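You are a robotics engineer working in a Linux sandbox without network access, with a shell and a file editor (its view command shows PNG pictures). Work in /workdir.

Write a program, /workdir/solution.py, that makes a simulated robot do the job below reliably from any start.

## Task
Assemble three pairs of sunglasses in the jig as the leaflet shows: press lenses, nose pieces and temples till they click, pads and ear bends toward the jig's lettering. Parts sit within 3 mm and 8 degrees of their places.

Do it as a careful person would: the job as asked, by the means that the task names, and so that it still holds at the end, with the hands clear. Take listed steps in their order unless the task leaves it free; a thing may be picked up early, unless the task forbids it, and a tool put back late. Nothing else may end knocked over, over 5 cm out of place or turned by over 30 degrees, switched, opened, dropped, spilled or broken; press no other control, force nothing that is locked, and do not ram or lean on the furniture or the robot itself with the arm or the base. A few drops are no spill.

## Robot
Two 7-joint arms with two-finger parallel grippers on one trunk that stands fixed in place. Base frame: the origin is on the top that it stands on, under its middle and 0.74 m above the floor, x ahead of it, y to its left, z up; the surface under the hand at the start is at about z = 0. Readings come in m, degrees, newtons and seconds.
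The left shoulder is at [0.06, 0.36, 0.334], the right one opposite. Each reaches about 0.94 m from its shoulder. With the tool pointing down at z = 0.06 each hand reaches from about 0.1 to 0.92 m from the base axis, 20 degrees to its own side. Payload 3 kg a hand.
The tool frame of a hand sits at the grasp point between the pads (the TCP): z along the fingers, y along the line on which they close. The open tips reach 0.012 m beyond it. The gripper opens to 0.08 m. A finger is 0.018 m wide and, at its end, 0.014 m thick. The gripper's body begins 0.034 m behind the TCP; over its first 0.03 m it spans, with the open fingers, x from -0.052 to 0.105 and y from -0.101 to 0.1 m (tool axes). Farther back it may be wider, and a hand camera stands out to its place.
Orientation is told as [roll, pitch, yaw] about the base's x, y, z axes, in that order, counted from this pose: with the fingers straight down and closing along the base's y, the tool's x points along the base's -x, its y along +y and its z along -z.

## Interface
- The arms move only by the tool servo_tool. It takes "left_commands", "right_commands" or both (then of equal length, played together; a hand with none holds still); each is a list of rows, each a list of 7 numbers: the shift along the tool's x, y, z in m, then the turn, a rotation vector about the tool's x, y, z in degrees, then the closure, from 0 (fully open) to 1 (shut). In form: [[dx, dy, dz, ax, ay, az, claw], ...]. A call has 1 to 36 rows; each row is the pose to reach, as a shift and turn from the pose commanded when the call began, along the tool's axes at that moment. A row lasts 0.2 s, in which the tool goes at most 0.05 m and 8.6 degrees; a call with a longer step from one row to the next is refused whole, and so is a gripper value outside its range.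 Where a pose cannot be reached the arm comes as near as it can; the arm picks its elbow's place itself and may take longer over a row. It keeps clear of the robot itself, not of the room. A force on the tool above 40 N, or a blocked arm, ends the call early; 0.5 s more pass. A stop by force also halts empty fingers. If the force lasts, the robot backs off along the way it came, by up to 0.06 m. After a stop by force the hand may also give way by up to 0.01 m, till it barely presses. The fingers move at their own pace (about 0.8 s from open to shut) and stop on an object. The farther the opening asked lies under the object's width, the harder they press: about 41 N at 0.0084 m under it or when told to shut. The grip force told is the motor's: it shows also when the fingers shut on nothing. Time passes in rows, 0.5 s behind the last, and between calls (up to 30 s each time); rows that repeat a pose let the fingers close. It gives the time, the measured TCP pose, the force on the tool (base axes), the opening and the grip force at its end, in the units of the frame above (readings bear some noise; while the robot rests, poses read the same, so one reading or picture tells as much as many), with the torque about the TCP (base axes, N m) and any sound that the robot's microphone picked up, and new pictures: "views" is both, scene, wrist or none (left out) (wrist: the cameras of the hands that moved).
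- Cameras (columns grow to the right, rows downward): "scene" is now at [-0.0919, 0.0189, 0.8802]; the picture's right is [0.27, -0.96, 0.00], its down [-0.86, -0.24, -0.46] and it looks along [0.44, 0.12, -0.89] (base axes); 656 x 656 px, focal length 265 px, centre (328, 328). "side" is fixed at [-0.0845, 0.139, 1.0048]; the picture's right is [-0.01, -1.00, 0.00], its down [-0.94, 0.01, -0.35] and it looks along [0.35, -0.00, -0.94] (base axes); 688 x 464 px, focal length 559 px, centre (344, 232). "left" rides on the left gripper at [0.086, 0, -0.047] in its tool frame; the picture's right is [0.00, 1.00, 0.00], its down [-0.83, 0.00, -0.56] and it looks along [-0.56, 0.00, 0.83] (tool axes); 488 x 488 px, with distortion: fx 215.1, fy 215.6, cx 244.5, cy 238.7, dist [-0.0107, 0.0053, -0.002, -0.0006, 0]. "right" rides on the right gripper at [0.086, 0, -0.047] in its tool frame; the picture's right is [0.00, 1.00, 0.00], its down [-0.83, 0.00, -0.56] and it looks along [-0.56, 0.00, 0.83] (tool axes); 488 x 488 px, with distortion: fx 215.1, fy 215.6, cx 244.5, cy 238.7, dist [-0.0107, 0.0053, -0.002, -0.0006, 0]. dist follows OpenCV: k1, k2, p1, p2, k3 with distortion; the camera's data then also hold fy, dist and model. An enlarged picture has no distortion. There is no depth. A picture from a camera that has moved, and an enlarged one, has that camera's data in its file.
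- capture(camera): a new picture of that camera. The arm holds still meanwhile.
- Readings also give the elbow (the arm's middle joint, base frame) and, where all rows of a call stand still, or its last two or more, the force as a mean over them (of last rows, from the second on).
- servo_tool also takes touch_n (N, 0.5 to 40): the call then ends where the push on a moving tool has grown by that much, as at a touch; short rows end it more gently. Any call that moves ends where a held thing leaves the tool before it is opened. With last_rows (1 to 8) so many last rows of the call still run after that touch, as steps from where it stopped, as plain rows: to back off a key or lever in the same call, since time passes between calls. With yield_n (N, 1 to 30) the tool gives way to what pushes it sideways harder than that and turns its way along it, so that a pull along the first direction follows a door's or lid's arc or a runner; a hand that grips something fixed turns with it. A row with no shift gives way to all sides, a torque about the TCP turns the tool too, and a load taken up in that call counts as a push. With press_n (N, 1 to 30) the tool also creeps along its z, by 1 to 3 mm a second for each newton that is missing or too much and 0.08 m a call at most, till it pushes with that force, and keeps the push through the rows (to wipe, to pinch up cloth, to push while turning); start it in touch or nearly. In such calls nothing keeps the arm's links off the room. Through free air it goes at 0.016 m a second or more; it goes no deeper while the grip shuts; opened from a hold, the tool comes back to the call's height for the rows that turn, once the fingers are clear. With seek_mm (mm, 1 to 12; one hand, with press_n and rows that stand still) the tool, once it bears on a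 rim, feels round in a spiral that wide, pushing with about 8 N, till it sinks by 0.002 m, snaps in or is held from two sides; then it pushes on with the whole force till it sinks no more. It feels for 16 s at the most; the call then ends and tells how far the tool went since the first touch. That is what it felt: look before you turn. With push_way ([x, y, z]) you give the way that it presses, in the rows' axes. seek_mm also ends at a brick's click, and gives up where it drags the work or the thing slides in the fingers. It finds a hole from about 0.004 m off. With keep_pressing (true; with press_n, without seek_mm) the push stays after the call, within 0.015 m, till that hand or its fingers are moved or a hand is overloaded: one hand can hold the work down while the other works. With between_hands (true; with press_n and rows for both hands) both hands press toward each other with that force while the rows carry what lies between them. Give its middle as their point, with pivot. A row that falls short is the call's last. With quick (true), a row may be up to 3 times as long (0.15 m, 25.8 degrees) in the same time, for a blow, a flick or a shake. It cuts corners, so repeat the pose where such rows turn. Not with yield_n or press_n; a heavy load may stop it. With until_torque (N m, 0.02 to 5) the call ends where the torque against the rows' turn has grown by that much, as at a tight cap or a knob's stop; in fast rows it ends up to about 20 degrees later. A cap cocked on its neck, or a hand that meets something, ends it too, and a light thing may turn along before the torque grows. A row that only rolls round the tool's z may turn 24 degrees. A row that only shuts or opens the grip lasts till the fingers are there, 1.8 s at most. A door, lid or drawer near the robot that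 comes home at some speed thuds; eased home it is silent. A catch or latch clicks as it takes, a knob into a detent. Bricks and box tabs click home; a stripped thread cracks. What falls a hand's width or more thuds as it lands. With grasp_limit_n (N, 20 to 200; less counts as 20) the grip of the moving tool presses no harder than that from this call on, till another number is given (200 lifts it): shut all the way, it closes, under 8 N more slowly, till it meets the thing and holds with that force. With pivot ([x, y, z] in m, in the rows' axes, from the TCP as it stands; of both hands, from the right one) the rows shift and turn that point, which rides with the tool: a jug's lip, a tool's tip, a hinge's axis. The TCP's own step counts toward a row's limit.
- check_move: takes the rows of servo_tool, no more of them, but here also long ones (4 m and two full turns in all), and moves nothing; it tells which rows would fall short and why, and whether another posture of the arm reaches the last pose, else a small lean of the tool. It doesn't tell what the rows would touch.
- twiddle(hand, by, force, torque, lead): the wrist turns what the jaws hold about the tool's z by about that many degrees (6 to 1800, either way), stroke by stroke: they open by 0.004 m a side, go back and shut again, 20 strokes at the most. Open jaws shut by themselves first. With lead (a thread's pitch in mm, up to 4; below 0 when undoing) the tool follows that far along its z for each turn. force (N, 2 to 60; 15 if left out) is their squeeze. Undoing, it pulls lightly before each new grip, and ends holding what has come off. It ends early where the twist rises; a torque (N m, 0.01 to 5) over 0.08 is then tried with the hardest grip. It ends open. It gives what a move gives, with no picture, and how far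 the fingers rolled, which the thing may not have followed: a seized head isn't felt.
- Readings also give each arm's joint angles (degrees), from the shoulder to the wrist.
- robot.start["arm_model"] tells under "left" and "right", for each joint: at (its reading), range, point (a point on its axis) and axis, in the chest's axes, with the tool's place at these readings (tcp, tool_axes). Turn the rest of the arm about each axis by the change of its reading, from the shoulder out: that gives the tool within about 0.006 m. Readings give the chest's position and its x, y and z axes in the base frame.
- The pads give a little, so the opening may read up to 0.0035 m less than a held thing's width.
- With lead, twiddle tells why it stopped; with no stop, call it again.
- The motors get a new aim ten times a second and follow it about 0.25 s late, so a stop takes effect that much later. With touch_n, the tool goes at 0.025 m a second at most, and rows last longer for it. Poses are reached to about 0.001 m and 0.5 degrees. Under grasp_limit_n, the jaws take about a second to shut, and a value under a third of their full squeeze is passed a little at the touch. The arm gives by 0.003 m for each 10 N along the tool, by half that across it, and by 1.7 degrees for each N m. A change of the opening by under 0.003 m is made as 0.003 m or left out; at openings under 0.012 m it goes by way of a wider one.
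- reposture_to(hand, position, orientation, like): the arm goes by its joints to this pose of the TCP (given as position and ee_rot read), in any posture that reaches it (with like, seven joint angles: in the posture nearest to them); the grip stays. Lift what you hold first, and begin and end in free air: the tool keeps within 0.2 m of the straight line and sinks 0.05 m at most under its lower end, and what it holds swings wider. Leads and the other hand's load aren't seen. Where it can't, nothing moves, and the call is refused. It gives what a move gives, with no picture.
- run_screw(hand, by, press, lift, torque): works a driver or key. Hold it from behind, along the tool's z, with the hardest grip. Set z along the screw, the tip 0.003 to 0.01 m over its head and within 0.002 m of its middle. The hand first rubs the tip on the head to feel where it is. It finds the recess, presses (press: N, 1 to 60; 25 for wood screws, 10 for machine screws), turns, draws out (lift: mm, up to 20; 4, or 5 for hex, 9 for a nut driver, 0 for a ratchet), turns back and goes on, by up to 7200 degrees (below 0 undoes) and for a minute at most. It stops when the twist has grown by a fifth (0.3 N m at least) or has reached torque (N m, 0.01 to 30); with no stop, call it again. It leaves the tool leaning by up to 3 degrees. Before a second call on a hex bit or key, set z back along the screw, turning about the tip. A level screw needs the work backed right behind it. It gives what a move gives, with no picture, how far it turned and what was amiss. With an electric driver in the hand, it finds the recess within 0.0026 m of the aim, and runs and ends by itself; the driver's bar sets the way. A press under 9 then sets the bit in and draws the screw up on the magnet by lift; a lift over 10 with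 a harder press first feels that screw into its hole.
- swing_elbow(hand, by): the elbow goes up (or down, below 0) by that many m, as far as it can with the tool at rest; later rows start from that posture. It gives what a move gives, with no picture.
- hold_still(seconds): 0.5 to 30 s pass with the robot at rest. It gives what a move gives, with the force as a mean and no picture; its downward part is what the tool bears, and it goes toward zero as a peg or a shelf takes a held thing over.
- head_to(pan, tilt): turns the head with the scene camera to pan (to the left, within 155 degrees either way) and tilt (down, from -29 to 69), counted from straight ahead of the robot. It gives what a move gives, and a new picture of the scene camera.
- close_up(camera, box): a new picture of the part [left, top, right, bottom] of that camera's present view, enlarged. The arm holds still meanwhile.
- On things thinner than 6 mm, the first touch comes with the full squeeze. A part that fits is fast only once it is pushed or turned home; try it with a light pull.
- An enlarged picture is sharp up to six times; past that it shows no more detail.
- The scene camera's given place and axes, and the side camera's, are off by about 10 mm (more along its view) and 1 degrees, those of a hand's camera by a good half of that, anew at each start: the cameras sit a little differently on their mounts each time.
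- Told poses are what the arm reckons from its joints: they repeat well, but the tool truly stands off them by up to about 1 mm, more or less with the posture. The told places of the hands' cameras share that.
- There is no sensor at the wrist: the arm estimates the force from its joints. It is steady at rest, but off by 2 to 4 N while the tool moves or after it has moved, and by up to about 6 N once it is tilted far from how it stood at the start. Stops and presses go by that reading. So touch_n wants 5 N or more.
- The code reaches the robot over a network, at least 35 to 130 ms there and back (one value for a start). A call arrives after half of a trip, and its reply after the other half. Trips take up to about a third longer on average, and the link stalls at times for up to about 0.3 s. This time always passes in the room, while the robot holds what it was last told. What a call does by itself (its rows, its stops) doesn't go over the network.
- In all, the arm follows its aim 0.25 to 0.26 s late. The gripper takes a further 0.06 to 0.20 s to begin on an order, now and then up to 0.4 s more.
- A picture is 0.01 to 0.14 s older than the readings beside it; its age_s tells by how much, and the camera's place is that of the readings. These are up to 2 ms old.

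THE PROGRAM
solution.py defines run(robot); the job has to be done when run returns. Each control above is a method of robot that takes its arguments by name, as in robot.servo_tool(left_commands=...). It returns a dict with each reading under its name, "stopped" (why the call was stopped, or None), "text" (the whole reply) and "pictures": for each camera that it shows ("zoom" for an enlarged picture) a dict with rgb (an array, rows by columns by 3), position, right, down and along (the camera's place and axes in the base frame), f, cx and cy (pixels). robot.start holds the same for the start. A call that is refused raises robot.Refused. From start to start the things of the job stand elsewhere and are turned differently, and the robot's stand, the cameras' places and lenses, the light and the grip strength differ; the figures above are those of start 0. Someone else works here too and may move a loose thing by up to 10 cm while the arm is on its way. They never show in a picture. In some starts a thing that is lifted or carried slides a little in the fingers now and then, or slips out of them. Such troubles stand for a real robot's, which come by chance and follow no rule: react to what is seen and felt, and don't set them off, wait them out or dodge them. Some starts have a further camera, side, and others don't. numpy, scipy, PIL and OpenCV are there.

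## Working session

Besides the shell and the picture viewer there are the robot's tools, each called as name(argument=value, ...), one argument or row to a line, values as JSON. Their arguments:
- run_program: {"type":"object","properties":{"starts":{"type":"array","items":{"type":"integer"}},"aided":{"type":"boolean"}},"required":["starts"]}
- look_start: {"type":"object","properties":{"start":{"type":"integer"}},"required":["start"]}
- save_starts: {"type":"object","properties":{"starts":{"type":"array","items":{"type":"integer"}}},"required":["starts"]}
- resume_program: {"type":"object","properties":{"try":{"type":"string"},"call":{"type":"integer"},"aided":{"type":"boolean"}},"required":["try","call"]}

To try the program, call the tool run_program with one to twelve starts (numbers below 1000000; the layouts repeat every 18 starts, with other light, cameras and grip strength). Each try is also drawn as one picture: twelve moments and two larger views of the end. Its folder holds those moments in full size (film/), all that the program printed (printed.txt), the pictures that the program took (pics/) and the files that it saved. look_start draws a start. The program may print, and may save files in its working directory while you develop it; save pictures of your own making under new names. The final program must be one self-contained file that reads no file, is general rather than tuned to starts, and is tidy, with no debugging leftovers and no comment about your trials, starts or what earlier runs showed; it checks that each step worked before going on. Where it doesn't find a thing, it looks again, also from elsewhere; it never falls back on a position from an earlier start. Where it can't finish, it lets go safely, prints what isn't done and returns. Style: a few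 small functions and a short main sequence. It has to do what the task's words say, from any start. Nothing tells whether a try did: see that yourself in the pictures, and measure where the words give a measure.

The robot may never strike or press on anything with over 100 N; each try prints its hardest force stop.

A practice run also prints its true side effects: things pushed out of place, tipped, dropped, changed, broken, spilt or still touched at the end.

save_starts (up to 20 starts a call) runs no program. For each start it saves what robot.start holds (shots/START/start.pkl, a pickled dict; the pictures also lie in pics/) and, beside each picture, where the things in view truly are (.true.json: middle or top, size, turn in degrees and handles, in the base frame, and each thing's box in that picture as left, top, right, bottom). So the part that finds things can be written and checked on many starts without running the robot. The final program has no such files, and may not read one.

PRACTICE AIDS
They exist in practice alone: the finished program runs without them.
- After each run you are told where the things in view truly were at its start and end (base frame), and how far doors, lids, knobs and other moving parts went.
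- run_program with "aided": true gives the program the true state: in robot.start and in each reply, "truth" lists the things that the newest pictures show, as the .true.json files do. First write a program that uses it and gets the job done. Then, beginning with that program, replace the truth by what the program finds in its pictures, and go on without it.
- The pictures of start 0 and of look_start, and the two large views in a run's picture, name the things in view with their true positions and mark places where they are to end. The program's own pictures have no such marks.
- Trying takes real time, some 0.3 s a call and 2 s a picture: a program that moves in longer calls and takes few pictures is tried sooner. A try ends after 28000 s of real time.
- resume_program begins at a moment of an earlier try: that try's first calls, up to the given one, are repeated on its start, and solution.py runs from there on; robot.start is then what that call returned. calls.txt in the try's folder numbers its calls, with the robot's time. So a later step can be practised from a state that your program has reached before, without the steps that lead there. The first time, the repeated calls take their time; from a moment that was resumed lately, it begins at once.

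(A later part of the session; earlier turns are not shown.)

```bash
cd /workdir && cat src/10_geometry.py src/20_shapes.py
```

```text
"""Assemble three pairs of sunglasses in the jig.

Lengths are in mm, angles in degrees, and poses are 4x4 matrices in the base frame.
"""
from collections import Counter, namedtuple
from contextlib import suppress
from dataclasses import dataclass
from functools import cache
from itertools import islice, product
from operator import itemgetter

import cv2
import numpy as np
from scipy import fft
from scipy.optimize import least_squares
from scipy.spatial import ConvexHull, KDTree
from scipy.spatial.transform import Rotation

inv, norm, first = np.linalg.inv, np.linalg.norm, itemgetter(0)
rng = np.random.default_rng(0)


# ---------------------------------------------------------------- poses

def frame(place=(0, 0, 0), axes=np.eye(3)):
    pose = np.zeros(np.shape(place)[:-1] + (4, 4))
    pose[..., :3, :3], pose[..., :3, 3], pose[..., 3, 3] = axes, place, 1
    return pose


def shift(x=0, y=0, z=0):
    return frame((x, y, z))


def turn(axes, *angles):
    return frame(axes=Rotation.from_euler(axes, np.squeeze(angles), degrees=True).as_matrix())


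def turns(axis, angles):
    return np.array([turn(axis, angle) for angle in angles])


def twist(pose):
    """A pose as six numbers: its shift and its rotation vector."""
    angles = Rotation.from_matrix(pose[..., :3, :3]).as_rotvec(degrees=True)
    return np.concatenate([pose[..., :3, 3], angles], -1)


def untwist(six):
    six = np.array(six, float)
    return frame(six[..., :3], Rotation.from_rotvec(six[..., 3:], degrees=True).as_matrix())


def apply(pose, points):
    return np.atleast_2d(points) @ np.swapaxes(pose[..., :3, :3], -1, -2) + pose[..., None, :3, 3]


def unit(vectors):
    return vectors / (norm(vectors, axis=-1, keepdims=True) + 1e-12)


def place(pose):
    return pose[..., :3, 3]


def angle(a, b):
    return np.degrees(np.arccos(np.clip(unit(a) @ unit(b), -1, 1)))


def lowest(poses, points):
    return (poses[..., 2, :3] @ points.T).min(-1) + poses[..., 2, 3]


def level(pose, height):
    """A pose with its tilt taken out, at a height."""
    return shift(*place(pose)[:2], height) @ turn('z', np.degrees(np.arctan2(pose[1, 0], pose[0, 0])))


UP, DOWN = np.array([0, 0, 1]), turn('y', 180)


# ---------------------------------------------------------------- shapes

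def rectangle(x, y, z, half_x, half_y):
    return np.array([(x + i * half_x, y + j * half_y, z) for i, j in ((-1, -1), (1, -1), (1, 1), (-1, 1))])


def oval(x, y, z, half_x, half_y, power=2, offset=0, count=40):
    """A superellipse, moved outward by an offset."""
    angles = np.arange(count) * 2 * np.pi / count
    ray = np.c_[np.cos(angles), np.sin(angles)]
    rim = ray / norm(ray, power, axis=1)[:, None] * (half_x, half_y)
    outward = unit(np.sign(ray) * np.abs(ray) ** (power - 1) / (half_x, half_y))
    return np.c_[rim + offset * outward + (x, y), np.full(count, z)]


def solid(rings):
    """Closes a stack of rings at both ends. A list of rings that ends as it began is closed already."""
    rings = np.array(rings, float)
    caps = np.broadcast_to(rings.mean(1, keepdims=True), rings.shape)
    return np.concatenate([caps[:1], rings, caps[-1:]])


def box(x0, x1, y0, y1, z0, z1):
    return solid([rectangle((x0 + x1) / 2, (y0 + y1) / 2, z, abs(x1 - x0) / 2, abs(y1 - y0) / 2) for z in (z0, z1)])


def lathe(x, y, profile, count=20):
    return [oval(x, y, z, radius, radius, count=count) for radius, z in profile]


class Shape:
    """The surface of a rigid thing, made of stacks of rings."""

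    def __init__(self, *stacks):
        quads, edges = [], []
        for stack in map(np.array, stacks):
            a, d = stack[:-1], stack[1:]
            b, c = np.roll(a, -1, 1), np.roll(d, -1, 1)
            normal = unit(np.cross(c - a, d - b))
            quads.append(np.stack([a, b, c, d, normal], 2).reshape(-1, 5, 3))
            for end, axis in ((b, 0), (d, 1)):
                edges.append(np.stack([a, end, normal, np.roll(normal, 1, axis)], 2).reshape(-1, 4, 3))
        self.quads, self.edges = np.vstack(quads), np.vstack(edges)
        triangles = np.vstack([self.quads[:, [0, 1, 2]], self.quads[:, [0, 2, 3]]])
        areas = norm(np.cross(triangles[:, 1] - triangles[:, 0], triangles[:, 2] - triangles[:, 0]), axis=1) / 2
        self.triangles = triangles[areas > 1e-6]
        corners = self.quads[:, 0]
        self.middle = (corners.min(0) + corners.max(0)) / 2
        self.radius = norm(corners - self.middle, axis=1).max()

    def cloud(self, step):
        """Points about a step apart on the surface."""
        points = []
        for a, b, c, d, _ in self.quads:
            u = np.linspace(0, 1, int(max(norm(b - a), norm(c - d)) / step) + 2)[:, None, None]
            v = np.linspace(0, 1, int(max(norm(d - a), norm(c - b)) / step) + 2)[:, None]
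            points.append(((a + (b - a) * u) * (1 - v) + (d + (c - d) * u) * v).reshape(-1, 3))
        points = np.vstack(points)
        return points[np.unique(np.round(points / step), axis=0, return_index=True)[1]]

    def hides(self, points, eye):
        """Tells which points lie behind this shape as seen from the eye."""
        rays = self.triangles - eye
        rays = rays[np.linalg.det(rays) < -1e-6]
        sight = points - eye
        weights = inv(rays.transpose(0, 2, 1)).astype(np.float32) @ sight.T.astype(np.float32)
        return ((weights.min(1) > -1e-6) & (weights.sum(1) > 1 + 0.2 / norm(sight, axis=1))).any(0)

    def outline(self, eye, count):
        """Points on the creases and contours that the eye sees, and the edges' directions there."""
        start, end, left, right = self.edges.transpose(1, 0, 2)
        facing = [((eye - start) * normal).sum(1) > 0 for normal in (left, right)]
        seen = (facing[0] != facing[1]) | (facing[0] & ((left * right).sum(1) < 0.8))
        start, along = start[seen], (end - start)[seen]
        lengths = np.r_[0, np.cumsum(norm(along, axis=1))]
        marks = (np.arange(count) + 0.5) / count * lengths[-1]
        k = np.searchsorted(lengths, marks) - 1
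        points = start[k] + unit(along[k]) * (marks - lengths[k])[:, None]
        seen = ~self.hides(points, eye)
        return points[seen], unit(along[k])[seen]

    def skin(self, eye, count):
        """Points on the faces that the eye sees, evenly spread over its view."""
        views = np.maximum(-np.linalg.det(self.triangles - eye), 0)
        k = np.searchsorted(np.cumsum(views), (np.arange(count) + 0.5) / count * views.sum())
        points = (self.triangles[k] * rng.dirichlet((2, 2, 2), count)[:, :, None]).sum(1)
        return points[~self.hides(points, eye)]


def front_shape(lens):
    """Face down on z = 0, brow toward +x."""
    rim = [(3.2, 0), (4, 1.1), (4, 5.5), (3.3, 6.4), (1.5, 6.4), (.3, 4.7), (.3, 2.6), (-1.3, 2.6), (-1.3, 0), (3.2, 0)]
    socket = [(0, 6.5, 5), (12.4, 6.5, 5), (12.4, 4.55, 3.05), (10.9, 3.15, 1.65), (3, 3.15, 1.65)]
    return Shape(*[[oval(0, y, z, *lens, offset) for offset, z in rim] for y in (-33, 33)],
                 *[solid([rectangle(8, y, *level) for level in socket]) for y in (-66.5, 66.5)],
                 box(4, 12, -12, 12, 1.5, 5.4), solid(lathe(8, 0, [(1.8, 4), (1.8, 9.8), (.9, 10.8)], 12)))


def lens_shape(lens):
    """The lower side of its edge on z = 0, bulging downward."""
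    half_x, half_y, power = lens
    levels = [(.01, -1.9), (.6, -1.25), (1, 0), (1, 2), (.6, .75), (.01, .1)]
    return Shape([oval(0, 0, z, half_x * size, half_y * size, power) for size, z in levels])


def nose_shape():
    """The middle of its hub at the origin, pads toward -x."""
    hub = lathe(0, 0, [(5.5, -4.8), (5.5, 4.8), (3.2, 4.8), (2, 3.6), (2, -3.6), (3.2, -4.8), (5.5, -4.8)])
    pad = [(-4.8, .6), (-4.2, 0), (4.2, 0), (4.8, .6)]
    return Shape(hub, *[apply(turn('z', -17.6 * side),
                              solid([oval(-10.2, 3.6 * side, z, 7.1 - cut, 1.72 - cut, 8, 0, 16) for z, cut in pad]))
                        for side in (-1, 1)])


def temple_shape():
    """Upright, its shoulder at the origin, the ear bend toward -x."""
    shaft = [(0, 0, 4.8), (0, 24, 4.8), (0, 60, 3.45), (0, 88, 3), (-4, 101, 3.4), (-12.5, 116, 4.6),
             (-25, 133, 5.4), (-30, 138.2, 2.6)]
    return Shape(solid([rectangle(x, 0, z, half, 2) for x, z, half in shaft]), box(-5.2, 5.2, -2.3, 2.3, 3.2, 6.4),
                 solid([rectangle(0, 0, z, 3 - cut, 1.5 - cut) for z, cut in ((-6.6, .8), (-5.6, 0), (0, 0))]))


def finger_solids(opening):
    """Both fingers in the tool frame: pad, backing and shank."""
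    tip = [(-5.5, 8.8), (8.7, 8.8), (10.6, 7.9), (12, 5.5)]
    sections = [[(z, half, inner, outer) for z, half in tip] for inner, outer in ((0, 9.5), (9.5, 14.5))]
    sections.append([(-37, 10.5, 17.8, 27), (-24, 10, 17.8, 26.7), (-5.5, 8.8, 8.4, 15.7)])
    return [solid([rectangle(0, side * (opening + inner + outer) / 2, z, half, (outer - inner) / 2)
                   for z, half, inner, outer in section]) for section in sections for side in (-1, 1)]


def jig_solids():
    """The jig's plate with its three nests, its lettering toward -x."""
    solids = [box(-117.4, 117.4, -97.4, 97.4, 0, 8)]
    for row in ROWS.values():
        solids.append(box(row - 16, row + 18, -76, 76, 8, 13))
        for side in (-1, 1):
            end = shift(row + 8) @ turn('z', 90 - 90 * side)
            walls = [[rectangle(0, 77 - half, z, 12, half) for z, half in ((8, 2.6), (17.4, 2.6), (20.4, 1.35))]]
            walls += [[rectangle(x * (12 - half), 68.2, z, half, 3.8) for z, half in ((8, 2.6), (17.4, 2.6), (20.4, 1.3))]
                      for x in (-1, 1)]
            solids += [apply(end, solid(rings)) for rings in walls + [lathe(0, 88, [(6, 8), (6, 8.5)])]]
    return solids


def tray_solids():
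    """The trays and the temple rack beside the jig."""
    solids = [box(-111.5, 111.5, 130, 269, 0, 6), box(-111.5, 111.5, -323, -128, 0, 6), box(-123, 123, 313, 356, 0, 6)]
    for row in ROWS.values():
        solids += [box(row - 11, row + 11, 134, 266, 6, 18), box(row - 13, row + 13, -306, -282, 6, 12)]
        solids += [solid(lathe(row, y, [(11, 6), (11, 22)])) for y in (-160, -232)]
    return solids


ROWS = {'cream': -72, 'red': 0, 'black': 72}
LENSES = {'cream': (17, 24, 2), 'red': (22.5, 22.5, 2), 'black': (19, 24, 3.9)}
RACK = [shift(x, 335, 12.5) @ turn('z', -90) @ turn('y', -3) for x in range(-100, 101, 40)]
JIG = Shape(*jig_solids())
NESTS = Shape(*[box(row - 10, row + 12, -55, 55, 12.9, 13) for row in ROWS.values()])
HOLDERS = Shape(*[box(x - 7, x + 7, 325, 345, 6, 32) for x in place(np.array(RACK))[:, 0]])
STATION = Shape(*jig_solids(), *tray_solids())
SHEET = Shape(solid([rectangle(0, 0, 0, 1, 215), rectangle(152, 0, 264, 1, 215)]))
LEAFLET = Shape(solid([rectangle(86, 0, 0, 87, 220), rectangle(163, 0, 268, 10, 220)]))
SURROUNDINGS = Shape(box(-140, 130, -700, -445, 0, 8), box(-115, 115, -700, -465, 0, 170),
                     box(130, 370, -900, -500, 0, 275), box(365, 366, -900, 610, 0, 1000),
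                     box(-700, 365, 610, 611, 0, 1000))
```

```bash
cd /workdir && cat src/30_vision.py src/40_parts.py
```

```text
# ---------------------------------------------------------------- vision

TRAITS = np.array([[1 / 3, 1, 0], [1 / 3, -1, -1], [1 / 3, 0, 1]], np.float32)


class Picture:
    """An image, its pinhole camera, the colour it gives to grey, and the (shape, pose) pairs in its way."""

    def __init__(self, image, camera, focal, centre, grey=160, blockers=()):
        self.image, self.camera, self.focal, self.centre = image, camera, focal, centre
        self.grey, self.blockers = grey, blockers

    def project(self, points):
        local = (points - place(self.camera)) @ self.camera[:3, :3]
        return local[..., :2] / np.maximum(local[..., 2:], 1) * self.focal + self.centre

    def shows(self, points):
        pixels = self.project(points)
        seen = ((pixels > 3) & (pixels < np.array(self.image.shape[1::-1]) - 4)).all(1)
        for shape, pose in self.blockers:
            seen &= ~shape.hides(apply(inv(pose), points), place(inv(pose) @ self.camera))
        return seen

    def around(self, point, radius, grain):
        """The part round a point, turned to face it and resampled to a grain in mm a pixel."""
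        sight = point - place(self.camera)
        right = unit(np.cross(self.camera[:3, 1], sight))
        axes = np.c_[right, np.cross(unit(sight), right), unit(sight)]
        return self.warped(axes, norm(sight) / grain, np.full(2, radius / grain), np.full(2, int(2 * radius / grain)))

    def warped(self, axes, focal, centre, size):
        """The view from the same place with other axes and another lens."""
        def lens(f, c):
            return np.array([[f, 0, c[0]], [0, f, c[1]], [0, 0, 1]])
        fine = int(np.clip(np.ceil(self.focal / focal), 1, 6))
        mapping = lens(focal * fine, (centre + .5) * fine - .5) @ axes.T @ self.camera[:3, :3]
        image = cv2.warpPerspective(self.image, mapping @ inv(lens(self.focal, self.centre)), tuple(size * fine),
                                    flags=cv2.INTER_LINEAR, borderMode=cv2.BORDER_REPLICATE)
        image = cv2.resize(image, tuple(size), interpolation=cv2.INTER_AREA)
        return Picture(image, frame(place(self.camera), axes), focal, centre, self.grey)

    def from_above(self, point, size, grain):
        """A map of the level square round a point, in which things keep their size wherever they lie."""
        sight = (point - place(self.camera)) @ DOWN[:3, :3] / grain
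        return self.warped(DOWN[:3, :3], sight[2], size / 2 - sight[:2], np.full(2, size))

    def tones(self):
        return cv2.GaussianBlur(np.sqrt(self.image.astype(np.float32)), (0, 0), 0.9)

    def edge_field(self):
        """For each pixel a complex number: how surely an edge runs there, at twice the angle of its normal."""
        tones = self.tones()
        slope = cv2.Sobel(tones, cv2.CV_32F, 1, 0, scale=1 / 8) + 1j * cv2.Sobel(tones, cv2.CV_32F, 0, 1, scale=1 / 8)
        field = (slope ** 2).sum(2)
        strength = np.sqrt(np.abs(field))
        return field / (strength + 1e-6) / (strength + 0.3)


def sample(image, pixels):
    rows, columns = (np.clip(pixels[..., k] + .5, 0, image.shape[1 - k] - 1).astype(int) for k in (1, 0))
    return image[rows, columns]


def seen_outline(shape, pose, picture, count):
    points, along = shape.outline(place(inv(pose) @ picture.camera), count)
    seen = picture.shows(apply(pose, points))
    return points[seen], along[seen]


def edge_pixels(picture, poses, points, along):
    """Where edge points fall in the picture, and their normals there as complex numbers."""
    pixels = picture.project(apply(poses, points))
    tangent = (picture.project(apply(poses, points + along / 10)) - pixels) @ (1, 1j)
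    return pixels, 1j * tangent / (np.abs(tangent) + 1e-9)


def doubt(pose, picture, spread):
    """The covariance of a pose from its spread along and about its axes, and along the line of sight."""
    sight = np.r_[unit(place(inv(pose) @ picture.camera)), 0, 0, 0] * spread[6]
    return np.diag(np.square(spread[:6])) + np.outer(sight, sight)


def climb(shape, guess, pictures, spread, grains, pivot):
    """Improves a rough pose by drawing many round it and following those that best lie on edges."""
    centred = guess @ pivot
    mean, scatter = np.zeros(6), doubt(centred, pictures[0], spread)
    prior, margin = inv(scatter), 2.5 * np.trace(scatter[:3, :3]) ** .5
    pose = guess
    for grain in grains:
        views = []
        for picture in pictures:
            patch = picture.around(apply(pose, shape.middle)[0], 1.1 * shape.radius + margin, grain)
            views.append((patch, patch.edge_field(), seen_outline(shape, pose, picture, 200)))
        for _ in range(4):
            steps = rng.multivariate_normal(mean, scatter, 200)
            poses = centred @ untwist(steps) @ inv(pivot)
            scores = -0.002 * (steps @ prior * steps).sum(1)
            for patch, field, outline in views:
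                pixels, normals = edge_pixels(patch, poses, *outline)
                scores += (sample(field, pixels) * normals.conj() ** 2).real.sum(1) / 150 / len(views)
            best = steps[np.argsort(-scores)[:16]]
            mean, scatter = best.mean(0), 0.7 * np.cov(best.T) + 0.3 * scatter
        pose = centred @ untwist(mean) @ inv(pivot)
    return pose


def nearest_edges(tones, pixels, normals, reach):
    """Along each normal, the distance to the likeliest edge within about reach pixels, and a weight for it."""
    steps = np.arange(-2 * reach - 2, 2 * reach + 2.1, .5)
    line = (pixels @ (1, 1j))[:, None] + normals[:, None] * steps
    values = cv2.remap(tones, line.real.astype(np.float32), line.imag.astype(np.float32), cv2.INTER_CUBIC,
                       borderMode=cv2.BORDER_REPLICATE)
    slope = norm(values[:, 2:] - values[:, :-2], axis=2)
    before, here, after, steps = slope[:, :-2], slope[:, 1:-1], slope[:, 2:], steps[2:-2]
    merit = (here >= before) * (here > after) * np.minimum(here, .6) * np.exp(-(steps / reach) ** 2 / 2)
    best = np.arange(len(merit)), merit.argmax(1)
    nudge = (before - after)[best] / np.minimum((before - 2 * here + after)[best], -1e-9) / 4
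    return steps[best[1]] + np.clip(nudge, -.5, .5), np.clip((merit[best] - .06) / .3, 0, 1)


def polish(shape, guess, pictures, spread, grain, pivot=np.eye(4)):
    """Fits the shape's edges to the nearest edges in the pictures."""
    centred = guess @ pivot
    patches = [picture.around(apply(guess, shape.middle)[0], 1.15 * shape.radius + 5, grain) for picture in pictures]
    tones = [patch.tones() for patch in patches]
    step, prior = np.zeros(6), 3 * inv(doubt(centred, pictures[0], spread))
    for reach in (3, 2.5, 2, 1.5, 1.5):
        poses = centred @ untwist(step + np.eye(7, 6, -1) / 100) @ inv(pivot)
        table = np.zeros((0, 8))
        for picture, patch, tone in zip(pictures, patches, tones):
            pixels, normals = edge_pixels(patch, poses, *seen_outline(shape, poses[0], picture, 400))
            if normals.size:
                slopes = ((pixels[1:] - pixels[0]) @ (1, 1j) * normals[0].conj()).real * 100
                table = np.vstack([table, np.column_stack([*slopes, *nearest_edges(tone, pixels[0], normals[0], reach)])])
        slopes, gaps, weights, change = table[:, :6], table[:, 6], table[:, 7], np.zeros(6)
        for _ in range(6):
            trust = weights / (1 + (2 * (gaps - slopes @ change) / reach) ** 2)
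            change = np.linalg.solve(slopes.T * trust @ slopes + prior, slopes.T * trust @ gaps - prior @ step)
        step += change
    return centred @ untwist(step) @ inv(pivot)


def fit(shape, guess, pictures, spread, grain, pivot=None):
    """The pose near a guess that suits the pictures best. The spread counts at a pivot, or at the shape's middle."""
    pivot = shift(*shape.middle) if pivot is None else pivot
    rough = climb(shape, guess, pictures, spread, (4 * grain, 2.5 * grain, 1.5 * grain), pivot)
    return polish(shape, rough, pictures, spread, grain, pivot)


def support(shape, pose, picture, grain):
    """From 0 to 1, how well the picture shows the shape's edges on all of its sides."""
    patch = picture.around(apply(pose, shape.middle)[0], 1.15 * shape.radius + 5, grain)
    pixels, normals = edge_pixels(patch, pose, *seen_outline(shape, pose, picture, 400))
    if len(pixels) < 30:
        return 0
    gaps, weights = nearest_edges(patch.tones(), pixels, normals, 1.5)
    found = weights / (1 + gaps ** 2) * (np.cos(np.angle(sample(patch.edge_field(), pixels) / normals ** 2)) > .6)
    outward = normals * np.sign(((pixels - patch.centre) @ (1, 1j) / normals).real)
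    sides = (np.angle(outward) / np.pi * 3 + 3).astype(int) % 6
    counts = np.bincount(sides)
    return np.exp(np.average(np.log(np.bincount(sides, found) / (counts + 1e-9) + .02), weights=np.minimum(counts, 12)))


def solve_mount(jig, jig_views, finger_views):
    """The error in a camera's told place, and the jig's pose, from (told camera, fitted pose) pairs."""
    def gaps(view, pose, mount, marks):
        camera, seen = view
        a, b = apply(inv(camera) @ seen, marks), apply(inv(camera @ mount) @ pose, marks)
        return ((a[:, :2] / a[:, 2:] - b[:, :2] / b[:, 2:]) * a[:, 2:]).ravel()

    def residuals(x):
        mount, pose = untwist(x[:6]), jig @ untwist([*x[6:9], 0, 0, x[9]])
        pads = np.vstack([rectangle(0, 0, z, 9, 25) for z in (-5, 12)])
        return np.concatenate([*[gaps(view, pose, mount, rectangle(0, 0, 10, 110, 90)) for view in jig_views],
                               *[4 * gaps(view, np.eye(4), mount, pads) for view in finger_views],
                               x[:6] * np.repeat([.03, .3], 3)])

    x = least_squares(residuals, np.zeros(10), loss='soft_l1', f_scale=.4).x
    return untwist(x[:6]), jig @ untwist([*x[6:9], 0, 0, x[9]])


def skin_colours(shape, pose, picture, count=150):
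    points = apply(pose, shape.skin(place(inv(pose) @ picture.camera), count))
    return sample(picture.image, picture.project(points[picture.shows(points)]))


def traits(colours, grey):
    """The logarithms of brightness, redness and blueness."""
    return np.log(colours / grey + .03).astype(np.float32) @ TRAITS


def likeness(colours, grey, tint):
    """How well colours suit a tint, which is a mean and a spread of their traits."""
    return np.exp(-(((traits(colours, grey) - tint[0]) / tint[1]) ** 2).sum(-1) / 2).astype(np.float32)


def silhouette(picture, tint):
    """A picture of only those patches that have a tint's hue, without the edges that show through them."""
    found = traits(cv2.GaussianBlur(picture.image, (0, 0), .7), picture.grey)
    hue = found @ (0, 1, 1j) / complex(*tint[0][1:])
    share = np.clip([3 * hue.real - .6, 2 - np.abs(np.angle(hue)) / .45, 3 + 4 * (tint[0][0] - found[..., 0])], 0, 1).prod(0)
    image = 160 * np.exp(share[..., None] * (tint[0] @ inv(TRAITS)))
    return Picture(image.astype(np.uint8), picture.camera, picture.focal, picture.centre, 160, picture.blockers)


def correlate(spectrum, pixels, values):
    """The mean of a map times the values at some pixels, for every shift of those pixels."""
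    template = np.zeros(spectrum.shape, np.complex64)
    columns, rows = np.round(pixels - len(spectrum) / 2).astype(int).T
    np.add.at(template, (rows, columns), values / len(pixels))
    return spectrum * fft.fft2(template).conj()


def matches(shape, tint, attitudes, picture, point, reach, grain):
    """Rough poses within reach of a point, from the best match of outline and colour on."""
    size = fft.next_fast_len(int(2 * (reach + 1.3 * shape.radius) / grain))
    view = picture.from_above(point, size, grain)
    edges = fft.fft2(view.edge_field().astype(np.complex64))
    colour = fft.fft2(likeness(view.image, picture.grey, tint))
    surround = correlate(colour, view.project(oval(*point, shape.radius, shape.radius)), -.4)
    poses, scores = frame(point) @ np.array(attitudes) @ shift(*-shape.middle), []
    for pose in poses:
        eye = place(inv(pose) @ view.camera)
        pixels, normals = edge_pixels(view, pose, *shape.outline(eye, int(12 * shape.radius / grain)))
        inside = correlate(colour, view.project(apply(pose, shape.skin(eye, 100))), .6)
        scores.append(fft.ifft2(correlate(edges, pixels, normals ** 2) + inside + surround).real)
    best, choice = np.max(scores, 0), np.argmax(scores, 0)
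    rows, columns = np.nonzero(best == cv2.dilate(best, np.ones((9, 9))))
    offsets = np.c_[size / 2 - columns, rows - size / 2, 0 * rows] * grain
    return [frame(offsets[k]) @ poses[choice[rows[k], columns[k]]] for k in np.argsort(-best[rows, columns])
            if np.abs(offsets[k]).max() <= reach]


# ---------------------------------------------------------------- the parts and their grips

Grip = namedtuple('Grip', 'pose opening width cost rough', defaults=[False])
Seat = namedtuple('Seat', 'kind colour place')
TILTS = range(-40, 41, 10)


def tip_drop(tilt):
    """How far the rounded fingertips reach below the middle of the pads when the hand leans."""
    sine, cosine = np.sin(np.radians(abs(tilt))), np.cos(np.radians(tilt))
    return max(x * sine + z * cosine for x, z in ((5.5, 9), (7.9, 7.6), (8.8, 5.7)))


def grips(tips, opening, width, cost=0, tilts=TILTS):
    """Grips that close along the y of a frame, with the fingertips just down to its origin."""
    return [Grip(tips @ shift(z=tip_drop(tilt)) @ turn('y', tilt) @ turn('z', flip) @ DOWN @ shift(z=-3),
                 opening, width, cost + abs(tilt) / 40) for tilt in tilts for flip in (0, 180)]


def yaws(step, stop=360, rest=np.eye(4)):
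    return list(turns('z', range(0, stop, step)) @ rest)


def tilted(attitudes, tilts, asides):
    """Four groups of attitudes that are tilted, toward the four sides."""
    return [[turn('yz', tilt, way + aside) @ turn('z', -way - aside) @ attitude
             for tilt, aside, attitude in product(tilts, asides, attitudes)] for way in range(0, 360, 90)]


@dataclass(eq=False)
class Kind:
    """A sort of part."""
    name: str
    count: int
    shape: Shape
    tint: tuple
    attitudes: list                 # groups of ways in which it may lie
    grips: list
    twins: tuple = (np.eye(4),)     # turns that leave it the same
    flips: tuple = (np.eye(4),)     # turns that only leave it looking the same
    rests: tuple = (np.eye(4),)     # how it can be laid down
    leans: tuple = (0,)             # how far from level it may come to its seat
    grain: float = .45              # mm a pixel for fitting
    sure: float = .27               # the merit from which a sighting counts
    force: float = 22               # of the grip
    slack: float = 3                # how far above a grip the fingers may stop
    gap: float = 3.5                # how far above its seat it may touch

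    def __post_init__(self):
        self.cloud = self.shape.cloud(2)
        self.hull = self.cloud[ConvexHull(self.cloud).vertices]
        self.box = np.array([[self.cloud.min(0), self.cloud.max(0)]])


class Part:
    def __init__(self, kind, pose, merit):
        self.kind, self.pose, self.merit, self.seat, self.tries = kind, pose, merit, None, 0
        self.may_have_tumbled = True

    def middle(self):
        return apply(self.pose, self.kind.shape.middle)[0]

    def cloud(self):
        return apply(self.pose, self.kind.cloud)

    def stands(self):
        return np.ptp(self.cloud()[:, 2]) > 125

    def rough_grips(self):
        """Grips across the part as it lies, from all sides. They serve to move it but may let it turn."""
        found = []
        for yaw in yaws(10, 180):
            points = apply(inv(yaw), self.cloud())
            a, b = (points[np.abs(points[:, 1] - end(points[:, 1])) < .7].mean(0) for end in (np.min, np.max))
            if abs(b[0] - a[0]) < 13 and abs(b[2] - a[2]) < 5 and b[1] - a[1] < 60:
                for depth in (.3, 1, 3):
                    tips = inv(self.pose) @ yaw @ shift(*(a + b) / 2) @ shift(z=-abs(b[2] - a[2]) / 2 - depth)
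                    found += grips(tips, b[1] - a[1] + 9, b[1] - a[1], 4 + abs(b[0] - a[0]) / 8 - depth / 4,
                                   (-54, -46, -35, -24, -12, 0, 12, 24, 35, 46, 54))
        return [grip._replace(rough=True) for grip in found]


def front_kind(colour, tint):
    lens = LENSES[colour]
    bridge = 23.2 if colour == 'black' else 27.5
    choices = grips(shift(z=1.2), 52, bridge) + grips(shift(z=2.8), 52, bridge, 1.5)
    for side in (-1, 1):
        choices += grips(shift(0, 33 * side, 1.5) @ turn('z', 90), 2 * lens[0] + 18, 2 * lens[0] + 7, 2.5)
        choices += grips(shift(8, 67 * side, 6) @ turn('z', 90), 24, 12, 3.5)
        inner, outer = (oval(0, 33 * side, 1.2, *lens, offset, 12) for offset in (-1.3, 4))
        for a, b in zip(inner, outer):
            if abs(a[0]) > 1:
                heading = np.degrees(np.arctan2(a[0] - b[0], b[1] - a[1]))
                choices += grips(frame((a + b) / 2) @ turn('z', heading), 15, 5, 4, range(-40, 41, 20))
    return Kind(f'{colour} front', 1, front_shape(lens), tint, [yaws(5)], choices, gap=2.5)


def lens_kind(colour, name, tint):
    half_x, half_y, _ = LENSES[colour]
    choices = grips(shift(z=-.5), 2 * half_y + 12, 2 * half_y - 1, 2)
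    for aside, height, cost in ((0, -.5, 0), (0, .6, 3), (-4, .3, 4), (4, .3, 4)):
        choices += grips(shift(0, aside, height) @ turn('z', 90), 2 * half_x + 12, 2 * half_x - 1, cost)
    flat = yaws(180 if half_x == half_y else 30, 180)
    return Kind(f'{name} lens', 2, lens_shape(LENSES[colour]), tint, [flat, *tilted(flat, (30, 55), (-30, 0, 30))], choices,
                twins=yaws(20 if half_x == half_y else 180), flips=[np.eye(4), shift(z=2) @ turn('x', 180)],
                leans=(0, -6, 6), sure=.36, slack=1.5, gap=7)


def nose_kind():
    choices, flips = [], [np.eye(4), turn('x', 180)]
    for side in (-1, 1):
        across = turn('z', -17.6 * side) @ shift(-8, -4.05 * side)
        choices += grips(across @ shift(z=-2.8), 30, 19) + grips(across, 26, 19, 1.5)
    sideways = turn('zx', -17.6, 90)
    attitudes = [yaws(15), yaws(15, rest=sideways) + yaws(20, rest=turn('y', -90)), *tilted(yaws(15), [30], [0])]
    return Kind('nose piece', 3, nose_shape(), ((.25, .02, -.01), (.35, .08, .08)), attitudes, choices,
                flips=flips, rests=[*flips, *sideways @ flips], grain=.23, sure=.24)


def temple_kind(colour, tint):
    choices = [grip for x, z, cost in ((-4, 94, 0), (-8, 101, .5), (-12.5, 107, 1))
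               for grip in grips(shift(x, 0, z), 22, 4.5, cost, range(-50, 51, 10))]
    rests = [turn('x', 90), turn('x', -90)]
    for rest, (z, width, cost) in product(rests, ((80, 6.2, 4), (62, 6.9, 4.5), (44, 8, 5))):
        choices += grips(shift(z=z) @ inv(rest) @ shift(z=-1.4) @ turn('z', 90), 20, width, cost)
    return Kind(f'{colour} temple', 2, temple_shape(), tint, [yaws(4, rest=rest) for rest in rests], choices,
                rests=rests, sure=.2, force=200, gap=4)


FRONT = {'cream': front_kind('cream', ((-.08, .08, -.16), (.4, .1, .1))),
         'red': front_kind('red', ((-1.1, 1.05, -.08), (.5, .35, .2))),
         'black': front_kind('black', ((-1.6, .1, -.1), (.5, .2, .2)))}
TEMPLE = {'cream': temple_kind('cream', ((-.25, .12, -.2), (.4, .08, .09))),
          'red': temple_kind('red', ((-1.2, .95, -.22), (.5, .35, .22))),
          'black': temple_kind('black', ((-1.55, .2, -.25), (.5, .18, .25)))}
LENS = {'cream': lens_kind('cream', 'blue', ((-.8, -.25, .7), (.45, .3, .35))),
        'red': lens_kind('red', 'brown', ((-1.15, .5, -.55), (.45, .2, .28))),
        'black': lens_kind('black', 'green', ((-1, -.45, -.4), (.45, .25, .25)))}
NOSE = nose_kind()
KINDS = [*FRONT.values(), *LENS.values(), NOSE, *TEMPLE.values()]
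STEPS = [[Seat(FRONT[c], c, (row, 0, 13)) for c, row in ROWS.items()],
         [Seat(LENS[c], c, (row, y, 15.6)) for c, row in ROWS.items() for y in (-33, 33)],
         [Seat(NOSE, c, (row + 8, 0, 23.8)) for c, row in ROWS.items()],
         [Seat(TEMPLE[c], c, (row + 8, y, 25.4)) for c, row in ROWS.items() for y in (-66.5, 66.5)]]


def merit(kind, pose, pictures):
    """From 0 to 1, how well the pictures show a part of this kind at a pose."""
    marks = []
    for picture in pictures:
        colours = skin_colours(kind.shape, pose, picture)
        suits = likeness(colours, picture.grey, kind.tint).sum() / max(len(colours), 10)
        marks.append(support(kind.shape, pose, picture, max(kind.grain, .35)) * suits ** .5)
    return np.prod(marks) ** (1 / len(marks))


def sightings(kind, pictures, point, reach, count, guesses=()):
    """The likeliest parts of a kind within reach of a point, the best first."""
    shape, seeds, found = kind.shape, [(pose, pictures) for pose in guesses], []
    for picture, attitudes in product(pictures, kind.attitudes):
        rough = matches(shape, kind.tint, attitudes, picture, np.r_[point[:2], 14], reach, 4 * kind.grain)
        views = sorted(pictures, key=lambda other: other is not picture)
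        seeds += [(pose, views) for pose in rough[:count + 6] if picture.shows(apply(pose, shape.middle))[0]][:count]
    for (pose, views), tilt in product(seeds, (1.5, 15)):
        if likeness(skin_colours(shape, pose, views[0]), views[0].grey, kind.tint).sum() > 10:
            pose = fit(shape, pose, views, (2, 2, 2, tilt, tilt, 8, 7), max(kind.grain, .35))
            way_up = guesses[0][:3, 2] if guesses else UP
            pose = max(pose @ kind.flips, key=lambda flipped: flipped[:3, 2] @ way_up)
            found.append(Part(kind, pose, merit(kind, pose, pictures)))
    return sorted(found, key=lambda part: -part.merit)
```

```bash
cd /workdir && cat src/50_arm.py src/60_plan.py
```

```text
# ---------------------------------------------------------------- the arms

class Mishap(Exception):
    """A step did not go as meant."""


class Gone(Mishap):
    """A part is no longer where it was."""

    def __init__(self, part, how):
        super().__init__(f'a {part.kind.name} {how}')
        self.part = part


class Chain:
    """The kinematics of one arm."""

    def __init__(self, start, name):
        model = start['arm_model'][name]
        chest = frame(np.multiply(start['chest position'], 1000), np.transpose(start['chest axes']))
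        self.points = apply(chest, np.multiply(model['point'], 1000))
        self.axes = unit(model['axis'] @ chest[:3, :3].T)
        self.tool = chest @ frame(np.multiply(model['tcp'], 1000), np.transpose(model['tool_axes']))
        self.rest = np.array(model['at'])
        self.low, self.high = np.transpose(model['range']) + [[4], [-4]]

    def forward(self, joints):
        """For rows of joint angles: the tool's poses, and points on and directions of the joints' axes."""
        turns = Rotation.from_rotvec((self.axes * (joints - self.rest)[:, :, None]).reshape(-1, 3), degrees=True)
        axes, offset, points, ways = np.eye(3)[None].repeat(len(joints), 0), 0, [], []
        for point, axis, rotation in zip(self.points, self.axes, turns.as_matrix().reshape(-1, 7, 3, 3).swapaxes(0, 1)):
            points.append(axes @ point + offset)
            ways.append(axes @ axis)
            axes = axes @ rotation
            offset = points[-1] - axes @ point
        return frame(offset, axes) @ self.tool, np.stack(points, 1), np.stack(ways, 1)

    def solve(self, pose, joints, rounds=30):
        """Moves rows of joint angles toward a tool pose. Returns them, and which of them reach it."""
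        for _ in range(rounds):
            tools, points, ways = self.forward(joints)
            angles = Rotation.from_matrix(pose[:3, :3] @ tools[:, :3, :3].swapaxes(1, 2)).as_rotvec()
            errors = np.c_[place(pose) - place(tools), 200 * angles]
            if np.abs(errors).max() < .5:
                break
            effects = np.concatenate([np.cross(ways, place(tools)[:, None] - points), 200 * ways], 2)
            weights = np.tile([1, 1, .3, 1, 1, 1, 1], (len(joints), 1))
            for _ in range(2):
                weighted = effects * weights[:, :, None]
                pulls = np.linalg.solve(weighted.swapaxes(1, 2) @ effects + 100 * np.eye(6), errors[:, :, None])
                steps = np.degrees(weighted @ pulls)[:, :, 0]
                weights = np.where(np.where(steps < 0, joints <= self.low, joints >= self.high), .001, weights)
            joints = np.clip(joints + steps / np.maximum(1, np.abs(steps).max(1)[:, None] / 25), self.low, self.high)
        return joints, np.abs(errors).max(1) < 1

    def postures(self, pose):
        """Rows of joint angles that reach a tool pose."""
        sign, (x, y, _) = self.axes[0, 2], place(pose) - self.points[0]
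        bends = [(0, 0, 40), (25, 0, 40), (-25, 0, 40), (0, 70, 15), (0, -70, 15)]
        bends += [(elbow, wrist, -15) for elbow in (-30, 0, 30) for wrist in (-140, 140)]
        seeds = np.array([(sign * np.degrees(np.arctan2(y, x)), 10, a, 130, b, c, 0) for a, b, c in bends])
        roll = inv(self.forward(seeds)[0]) @ pose
        seeds[:, 6] = (sign * np.degrees(np.arctan2(roll[:, 1, 0] - roll[:, 0, 1], roll[:, 0, 0] + roll[:, 1, 1]))
                       + 225) % 360 - 225
        joints, reached = self.solve(pose, seeds)
        return joints[reached]

    def strain(self, joints):
        """How awkward postures are: twisted, or near the joints' ends."""
        room = np.minimum(joints - self.low, self.high - joints)
        return np.abs(joints[:, 4]) / 100 + np.abs(joints[:, 2]) / 60 + np.maximum(0, 1.5 - room / 8).sum(1)

    def bones(self, joints):
        """Points from the elbow to the wrist, for rows of joint angles."""
        tools, points, _ = self.forward(joints)
        return np.stack([points[:, 2], *np.linspace(points[:, 3], points[:, 4], 5), points[:, 6] - 107 * tools[:, :3, 2],
                         points[:, 6]], 1)


def hand_boxes(narrow, wide):
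    """The room that the hand takes with its jaws between two openings, as low and high corners in the tool frame."""
    boxes = [(-24, -105, -100, 24, 105, -32), (-36, -50, -110, 36, 50, -42), (-48, -48, -200, 48, 48, -97),
             (-56, -19, -88, -28, 19, -40), (30, -21, -103, 113, 21, -42)]
    for half, inner, outer, back, tip in ((5.5, 0, 14.5, 0, 12), (8.8, 0, 15, -7, 9.5), (10, 8, 21, -16, -6),
                                          (10.5, 13, 27, -37, -16)):
        near, far = narrow / 2 + inner, wide / 2 + outer
        boxes += [(-half, near, back, half, far, tip), (-half, -far, back, half, -near, tip)]
    return np.reshape(boxes, (-1, 2, 3))


HAND = Shape(*[box(*corners.T.ravel()) for corners in hand_boxes(0, 80)]).cloud(15)
BALL = 70 * unit(Shape(box(-1, 1, -1, 1, -1, 1)).cloud(.5))


def camera_pose(shot):
    axes = Rotation.from_matrix(np.transpose([shot['right'], shot['down'], shot['along']])).as_matrix()
    return frame(np.multiply(shot['position'], 1000), axes)


class Arm:
    """One arm with its gripper and camera."""

    def __init__(self, robot, name):
        self.robot, self.name, self.chain = robot, name, Chain(robot.start, name)
        self.lens = robot.start['pictures'][name]
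        self.mount, self.grey, self.claw, self.snapped = np.eye(4), 160, 0, False
        self.held, self.grip, self.origin, self.failures = None, None, None, []
        self.read(robot.start)
        self.aim, self.camera = self.pose, inv(self.pose) @ camera_pose(self.lens)
        self.base = self.chain.points[0, :2]
        self.foot = Shape(solid(lathe(*self.base, [(90, 0), (90, 420)]))).cloud(15)
        self.parking = shift(350, self.base[1], 700) @ DOWN
        postures = self.chain.postures(self.parking)
        self.parked = postures[self.chain.strain(postures).argmin()]

    def read(self, reply):
        position, angles = np.multiply(reply[f'{self.name}_position'], 1000), reply[f'{self.name}_ee_rot']
        self.pose, self.joints = frame(position) @ turn('xyz', *angles) @ DOWN, np.array(reply[f'{self.name}_joint angles'])
        self.width, self.push = reply[f'{self.name}_gripper_width'] * 1000, reply[f'{self.name}_contact_force'][2]
        self.snapped |= 'snap' in reply['text']
        if self.held:
            self.held.pose = self.pose @ inv(self.grip.pose)
            if self.width < self.grip.width - (6 if self.grip.rough else 2.5) or 'left the tool' in reply['text']:
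                part, self.held, self.aim = self.held, None, self.pose
                raise Gone(part, 'slipped out of the fingers')
        return reply

    def body(self, joints):
        """Points on the arm and its hand in a posture."""
        bones, tool = self.chain.bones(joints[None])[0], self.chain.forward(joints[None])[0][0]
        bones = np.vstack([np.linspace(self.chain.points[0], bones[0], 5), bones])
        return np.vstack([self.foot, *bones[:, None] + BALL, apply(tool, HAND)])

    def play(self, poses, **options):
        """Leads the tool through poses, one a row."""
        rows = np.c_[twist(inv(self.aim) @ np.array(poses)) / ([1000] * 3 + [1] * 3), np.full(len(poses), self.claw)]
        reply = self.read(self.robot.servo_tool(**{f'{self.name}_commands': rows.tolist()}, **options))
        strayed = reply['stopped'] or norm(place(poses[-1]) - place(self.pose)) > 1.5
        self.aim = self.pose if strayed else poses[-1]
        return reply

    def glide(self, goal, step=12, **options):
        """Moves the tool in a straight line."""
        way = twist(inv(self.aim) @ goal)
        count = int(np.clip(np.ceil(max(norm(way[:3]) / step, norm(way[3:]) / 4)), 1, 35))
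        return self.play([*self.aim @ untwist(np.linspace(0, way, count + 1)[1:]), goal], **options)

    def lower(self, goal):
        """Moves over a pose, then gently down to it or to a touch on the way. Returns how far above it the tool ends."""
        self.glide(shift(z=self.aim[2, 3] - goal[2, 3]) @ goal)
        if self.aim[2, 3] - goal[2, 3] < 25 or not self.glide(shift(z=18) @ goal, 4, touch_n=8)['stopped']:
            self.glide(goal, 1.2, touch_n=6)
        return self.pose[2, 3] - goal[2, 3]

    def rise(self, height):
        """Lifts the tool straight up to a height."""
        for _ in range(2):
            if self.pose[2, 3] < height - 3:
                self.glide(shift(z=height - self.aim[2, 3]) @ self.aim, 8)

    def jaws(self, opening, **options):
        claw = float(np.clip(1 - opening / 80, 0, 1))
        if claw != self.claw or options:
            self.claw = claw
            self.play([self.aim] * 2, **options)

    def release(self, opening):
        """Slackens the grip before it opens, so that the pads do not flick a light part away."""
        self.held = None
        self.jaws(self.width)
        self.jaws(opening)

    def press(self):
        """Pushes down harder and harder, then eases off. Tells whether something snapped."""
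        way = (-self.aim[2, :3]).tolist()
        pushes = [(0, dict(press_n=force, push_way=way)) for force in (12, 18, 24, 30)] + [(1.2, {}), (1, {}), (4, {})]
        for depth, options in pushes:
            if self.snapped or self.play([shift(z=-depth) @ self.aim] * 4, **options)['stopped']:
                break
        if self.push > 8:
            self.glide(shift(z=(self.push - 4) / 3) @ self.aim, 1.5)
        return self.snapped

    def swing(self, joints, pose=None):
        """Goes by the joints to a posture, or leads the tool along the same way. Tells whether it got there."""
        pose = self.chain.forward(joints[None])[0][0] if pose is None else pose
        angles = Rotation.from_matrix((pose @ DOWN)[:3, :3]).as_euler('xyz', degrees=True)
        try:
            reply = self.read(self.robot.reposture_to(hand=self.name, position=(place(pose) / 1000).tolist(),
                                                      orientation=angles.tolist(), like=joints.tolist()))
            self.aim = self.pose if reply['stopped'] else pose
        except self.robot.Refused:
            if np.abs(joints - self.joints)[[2, 4]].max() > 35:
                return False
            reply = self.play([*self.chain.forward(np.linspace(self.joints, joints, 31)[1:-1])[0], pose, pose])
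        if reply['stopped']:
            self.failures.append(pose)
            raise Mishap(f'the {self.name} arm was stopped on its way')
        return norm(place(self.pose) - place(pose)) < 5

    def outline(self):
        """The hand as a (shape, pose) pair."""
        return Shape(*finger_solids(self.width), box(-21, 21, -102, 102, -100, -36)), self.pose

    def snap(self, point=None, radius=0, blockers=()):
        """An enlarged picture of what lies within a radius of a point, or of the whole view."""
        lens, size = self.lens, len(self.lens['rgb'])
        corner, side = np.zeros(2), size
        if point is not None:
            local = apply(inv(self.pose @ self.camera @ self.mount), point)[0]
            side = np.clip(2 * lens['f'] * radius * norm(local) / local[2] ** 2, size / 6, size)
            corner = np.clip(local[:2] / local[2] * lens['f'] + (lens['cx'], lens['cy']) - side / 2, 0, size - side)
        shot = self.robot.close_up(camera=self.name, box=[int(v) for v in (*corner, *corner + side)])['pictures']['zoom']
        return Picture(shot['rgb'], camera_pose(shot) @ self.mount, shot['f'], np.array([shot['cx'], shot['cy']]) - .5,
                       self.grey, [self.outline(), *blockers])


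# ---------------------------------------------------------------- planning

Stop = namedtuple('Stop', 'arm pose hover joints')
CORNERS = np.indices((2, 2, 2)).reshape(3, -1).T
PALM = np.vstack([low + CORNERS[1::2] * (high - low) for low, high in hand_boxes(0, 0)[:5]])


def clearance(poses, boxes, obstacles, cap=15):
    """For each pose of some boxes, their distance from the table and from obstacle points, up to a cap."""
    room = np.full(len(poses), float(cap))
    for low, high in boxes:
        corners = apply(poses, low + CORNERS * (high - low)).reshape(len(poses), 8, 3)
        room = np.minimum(room, corners[:, :, 2].min(1))
        near = obstacles
        for axis in (2, 1, 0):
            near = near[(near[:, axis] > corners[..., axis].min() - cap) & (near[:, axis] < corners[..., axis].max() + cap)]
        if len(near):
            beyond = np.abs(apply(shift(*-(low + high) / 2) @ inv(poses), near)) - (high - low) / 2
            room = np.minimum(room, (norm(np.maximum(beyond, 0), axis=2) + np.minimum(beyond.max(2), 0)).min(1))
    return room


def relief(things):
    """A function that tells how far points lie above the table, or above some (shape, pose) pairs on it."""
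    heights = np.zeros((2000, 2000), np.float32)
    triangles = np.vstack([apply(pose, shape.triangles) for shape, pose in things])
    for corners in triangles[np.argsort(triangles[:, :, 2].mean(1))]:
        cv2.fillConvexPoly(heights, np.int32(corners[:, :2] + 1000.5), corners[:, 2].mean())
    heights = cv2.erode(heights, np.ones((5, 5)))
    return lambda points: points[..., 2] - sample(heights, points[..., :2] + 1000)


class Room:
    """The free room round one arm, among obstacle points."""

    def __init__(self, arm, obstacles):
        self.arm, self.points = arm, obstacles
        self.tall = KDTree(obstacles[(obstacles[:, 2] > 23) & (norm(obstacles[:, :2] - arm.base, axis=1) > 95)])

    def around_arm(self, joints):
        """For each row of joint angles, the distance of the elbow, forearm and wrist from everything."""
        bones = self.arm.chain.bones(joints)
        return np.minimum(bones[:, :, 2] - 25, self.tall.query(bones, distance_upper_bound=80)[0]).min(1) - 58

    def around_hand(self, poses, cap=15):
        """For each tool pose, the distance of the hand as it is now, with its load, from everything."""
        arm = self.arm
        room = clearance(poses, hand_boxes(arm.width, arm.width), self.points, cap)
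        if arm.held:
            room = np.minimum(room, clearance(poses @ inv(arm.grip.pose), arm.held.kind.box, self.points, cap))
        return room

    def along(self, path):
        """For each row of joint angles, the distances of the hand with its load and of the arm from everything."""
        pieces = np.array_split(self.arm.chain.forward(path)[0], len(path) // 10 + 1)
        return np.c_[np.concatenate([self.around_hand(poses) for poses in pieces]), self.around_arm(path)]

    def posture(self, pose, hover, joints_before):
        """The cheapest (cost, Stop) that lets the arm go straight between a hover pose and a pose."""
        chain = self.arm.chain
        high = chain.postures(hover) if norm(place(pose) - chain.points[0]) < 1000 else []
        if not len(high):
            return None
        low, usable = chain.solve(pose, high)
        room = self.around_arm(np.vstack([high, low])).reshape(2, -1).min(0)
        usable &= (np.abs(high - low).max(1) < 40) & (room > 0) & (np.abs(low[:, 2]) < 45)
        costs = (chain.strain(high) + chain.strain(low)) / 2 + np.abs(high - joints_before).max(1) / 300
        costs = np.where(usable, costs + np.maximum(0, 1 - room / 20), np.inf)
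        return (costs.min(), Stop(self.arm, pose, hover, high[costs.argmin()])) if usable.any() else None

    def approach(self, pose, hand, joints_before, load=None, load_pose=None):
        """The cheapest (cost, Stop) for coming straight down to a pose with the boxes of a hand and of its load."""
        points = self.points[norm(self.points[:, :2] - place(pose)[:2], axis=1) < 240]
        snugness = clearance(pose[None], hand, points, 4)[0]
        if snugness < .2:
            return None
        line = frame(np.outer(np.arange(8, 210, 8), UP))
        way = room = clearance(line @ pose, hand, points)
        if load is not None:
            way = np.minimum(way, clearance(line @ load_pose, load, points[points[:, 2] > max(35, place(pose)[2] - 20)]))
            room = np.minimum(room, clearance(line @ load_pose, load, points))
        room = np.where(np.minimum.accumulate(way) > .2, room, 0)[4:]
        heights = np.nonzero(room > np.clip(room.max() - 1, 5, 12))[0] + 4
        offer = self.posture(pose, line[heights[0]] @ pose, joints_before) if len(heights) else None
        return offer and (offer[0] + heights[0] / 15 + max(0, 2 - snugness) / 2, offer[1])


def cheapest(options, price, enough=4):
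    """Prices (estimate, option) pairs, the most hopeful first. Returns the best (cost, result), or None."""
    offers = []
    for estimate, option in sorted(options, key=first):
        if len(offers) >= enough or estimate >= min(map(first, offers), default=np.inf):
            break
        if offer := price(*option):
            offers.append((estimate + offer[0], offer[1]))
    return min(offers, key=first, default=None)


def reach_estimate(arm, poses):
    """A rough cost of tool poses, from their lean, their distances from the shoulders and the failures near them."""
    own, other = (norm(place(poses)[..., :2] - arm.base * (1, side), axis=-1) for side in (1, -1))
    failures = sum((norm(place(poses - old), axis=-1) < 30) & (norm((poses - old)[..., :3, :3], axis=(-2, -1)) < .4)
                   for old in arm.failures)
    awkward = np.maximum(0, 330 - own) / 50 + np.maximum(0, own - 680) / 80 + np.maximum(0, 300 - other) / 100
    lean = angle(-poses[..., :3, 2], UP)
    return np.where((lean < 82) & (lowest(poses, PALM) > 0), lean / 25 + awkward + 3 * failures, np.inf)


def waypoints(route, step):
    """The postures along a route after its first, at most a step apart in each joint but the last."""
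    counts = np.ceil(np.abs(np.diff(route, axis=0) * ([1] * 6 + [.6])).max(1) / step + 1e-9).astype(int)
    return np.vstack([np.linspace(a, b, count + 1)[1:] for a, b, count in zip(route, route[1:], counts)])


def stepping_stones(arm, goal):
    """Yields postures to go by on the way to a goal, the plainest first."""
    def lifted(joints, height):
        pose = arm.chain.forward(joints[None])[0][0]
        return arm.chain.solve(shift(z=max(0, height - pose[2, 3])) @ pose, joints[None], 8)[0][0]

    for height in (100, 160, 230, 320, 420):
        yield from (lifted(joints, height) for joints in (arm.joints, goal, (arm.joints + goal) / 2))
    for _ in range(300):
        blend = rng.dirichlet((.5, .5, .2)) @ (arm.joints, goal, arm.parked) + rng.normal(size=7) * rng.uniform(3, 25)
        yield lifted(np.clip(blend, arm.chain.low, arm.chain.high), rng.uniform(50, 400))


def find_route(room, goal, plain=True):
    """A list of postures that leads clear of everything from the arm's present one to a goal, or None."""
    def clear(a, b):
        return all((room.along(waypoints([a, b], step)) > need).all() for step in (8, 1.5))

    start = room.arm.joints
    need = np.minimum(room.along(np.array([start, goal])).min(0) - 3, 10)
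    if plain and clear(start, goal):
        return [start, goal]
    trees = [[start]], [[goal]]
    for stone in islice(stepping_stones(room.arm, goal), 0 if plain else 15, None):
        nearest = [sorted(tree, key=lambda path: norm(path[-1] - stone) + 40 * len(path))[:3] for tree in trees]
        links = [next((path + [stone] for path in paths if clear(path[-1], stone)), None) for paths in nearest]
        if all(links):
            return links[0] + links[1][-2::-1]
        for tree, link in zip(trees, links):
            tree += [link] if link else []
    return None


def travel(stop, room):
    """Takes the arm to the stop's hover pose by a way that is clear of the obstacles."""
    for plain in (True, False, False):
        route = find_route(room, stop.joints, plain)
        if route and all(stop.arm.swing(joints) for joints in waypoints(route, 45)[:-1]):
            if stop.arm.swing(stop.joints, stop.hover):
                return
    stop.arm.failures.append(stop.pose)
    raise Mishap(f'the {stop.arm.name} arm found no way')
```

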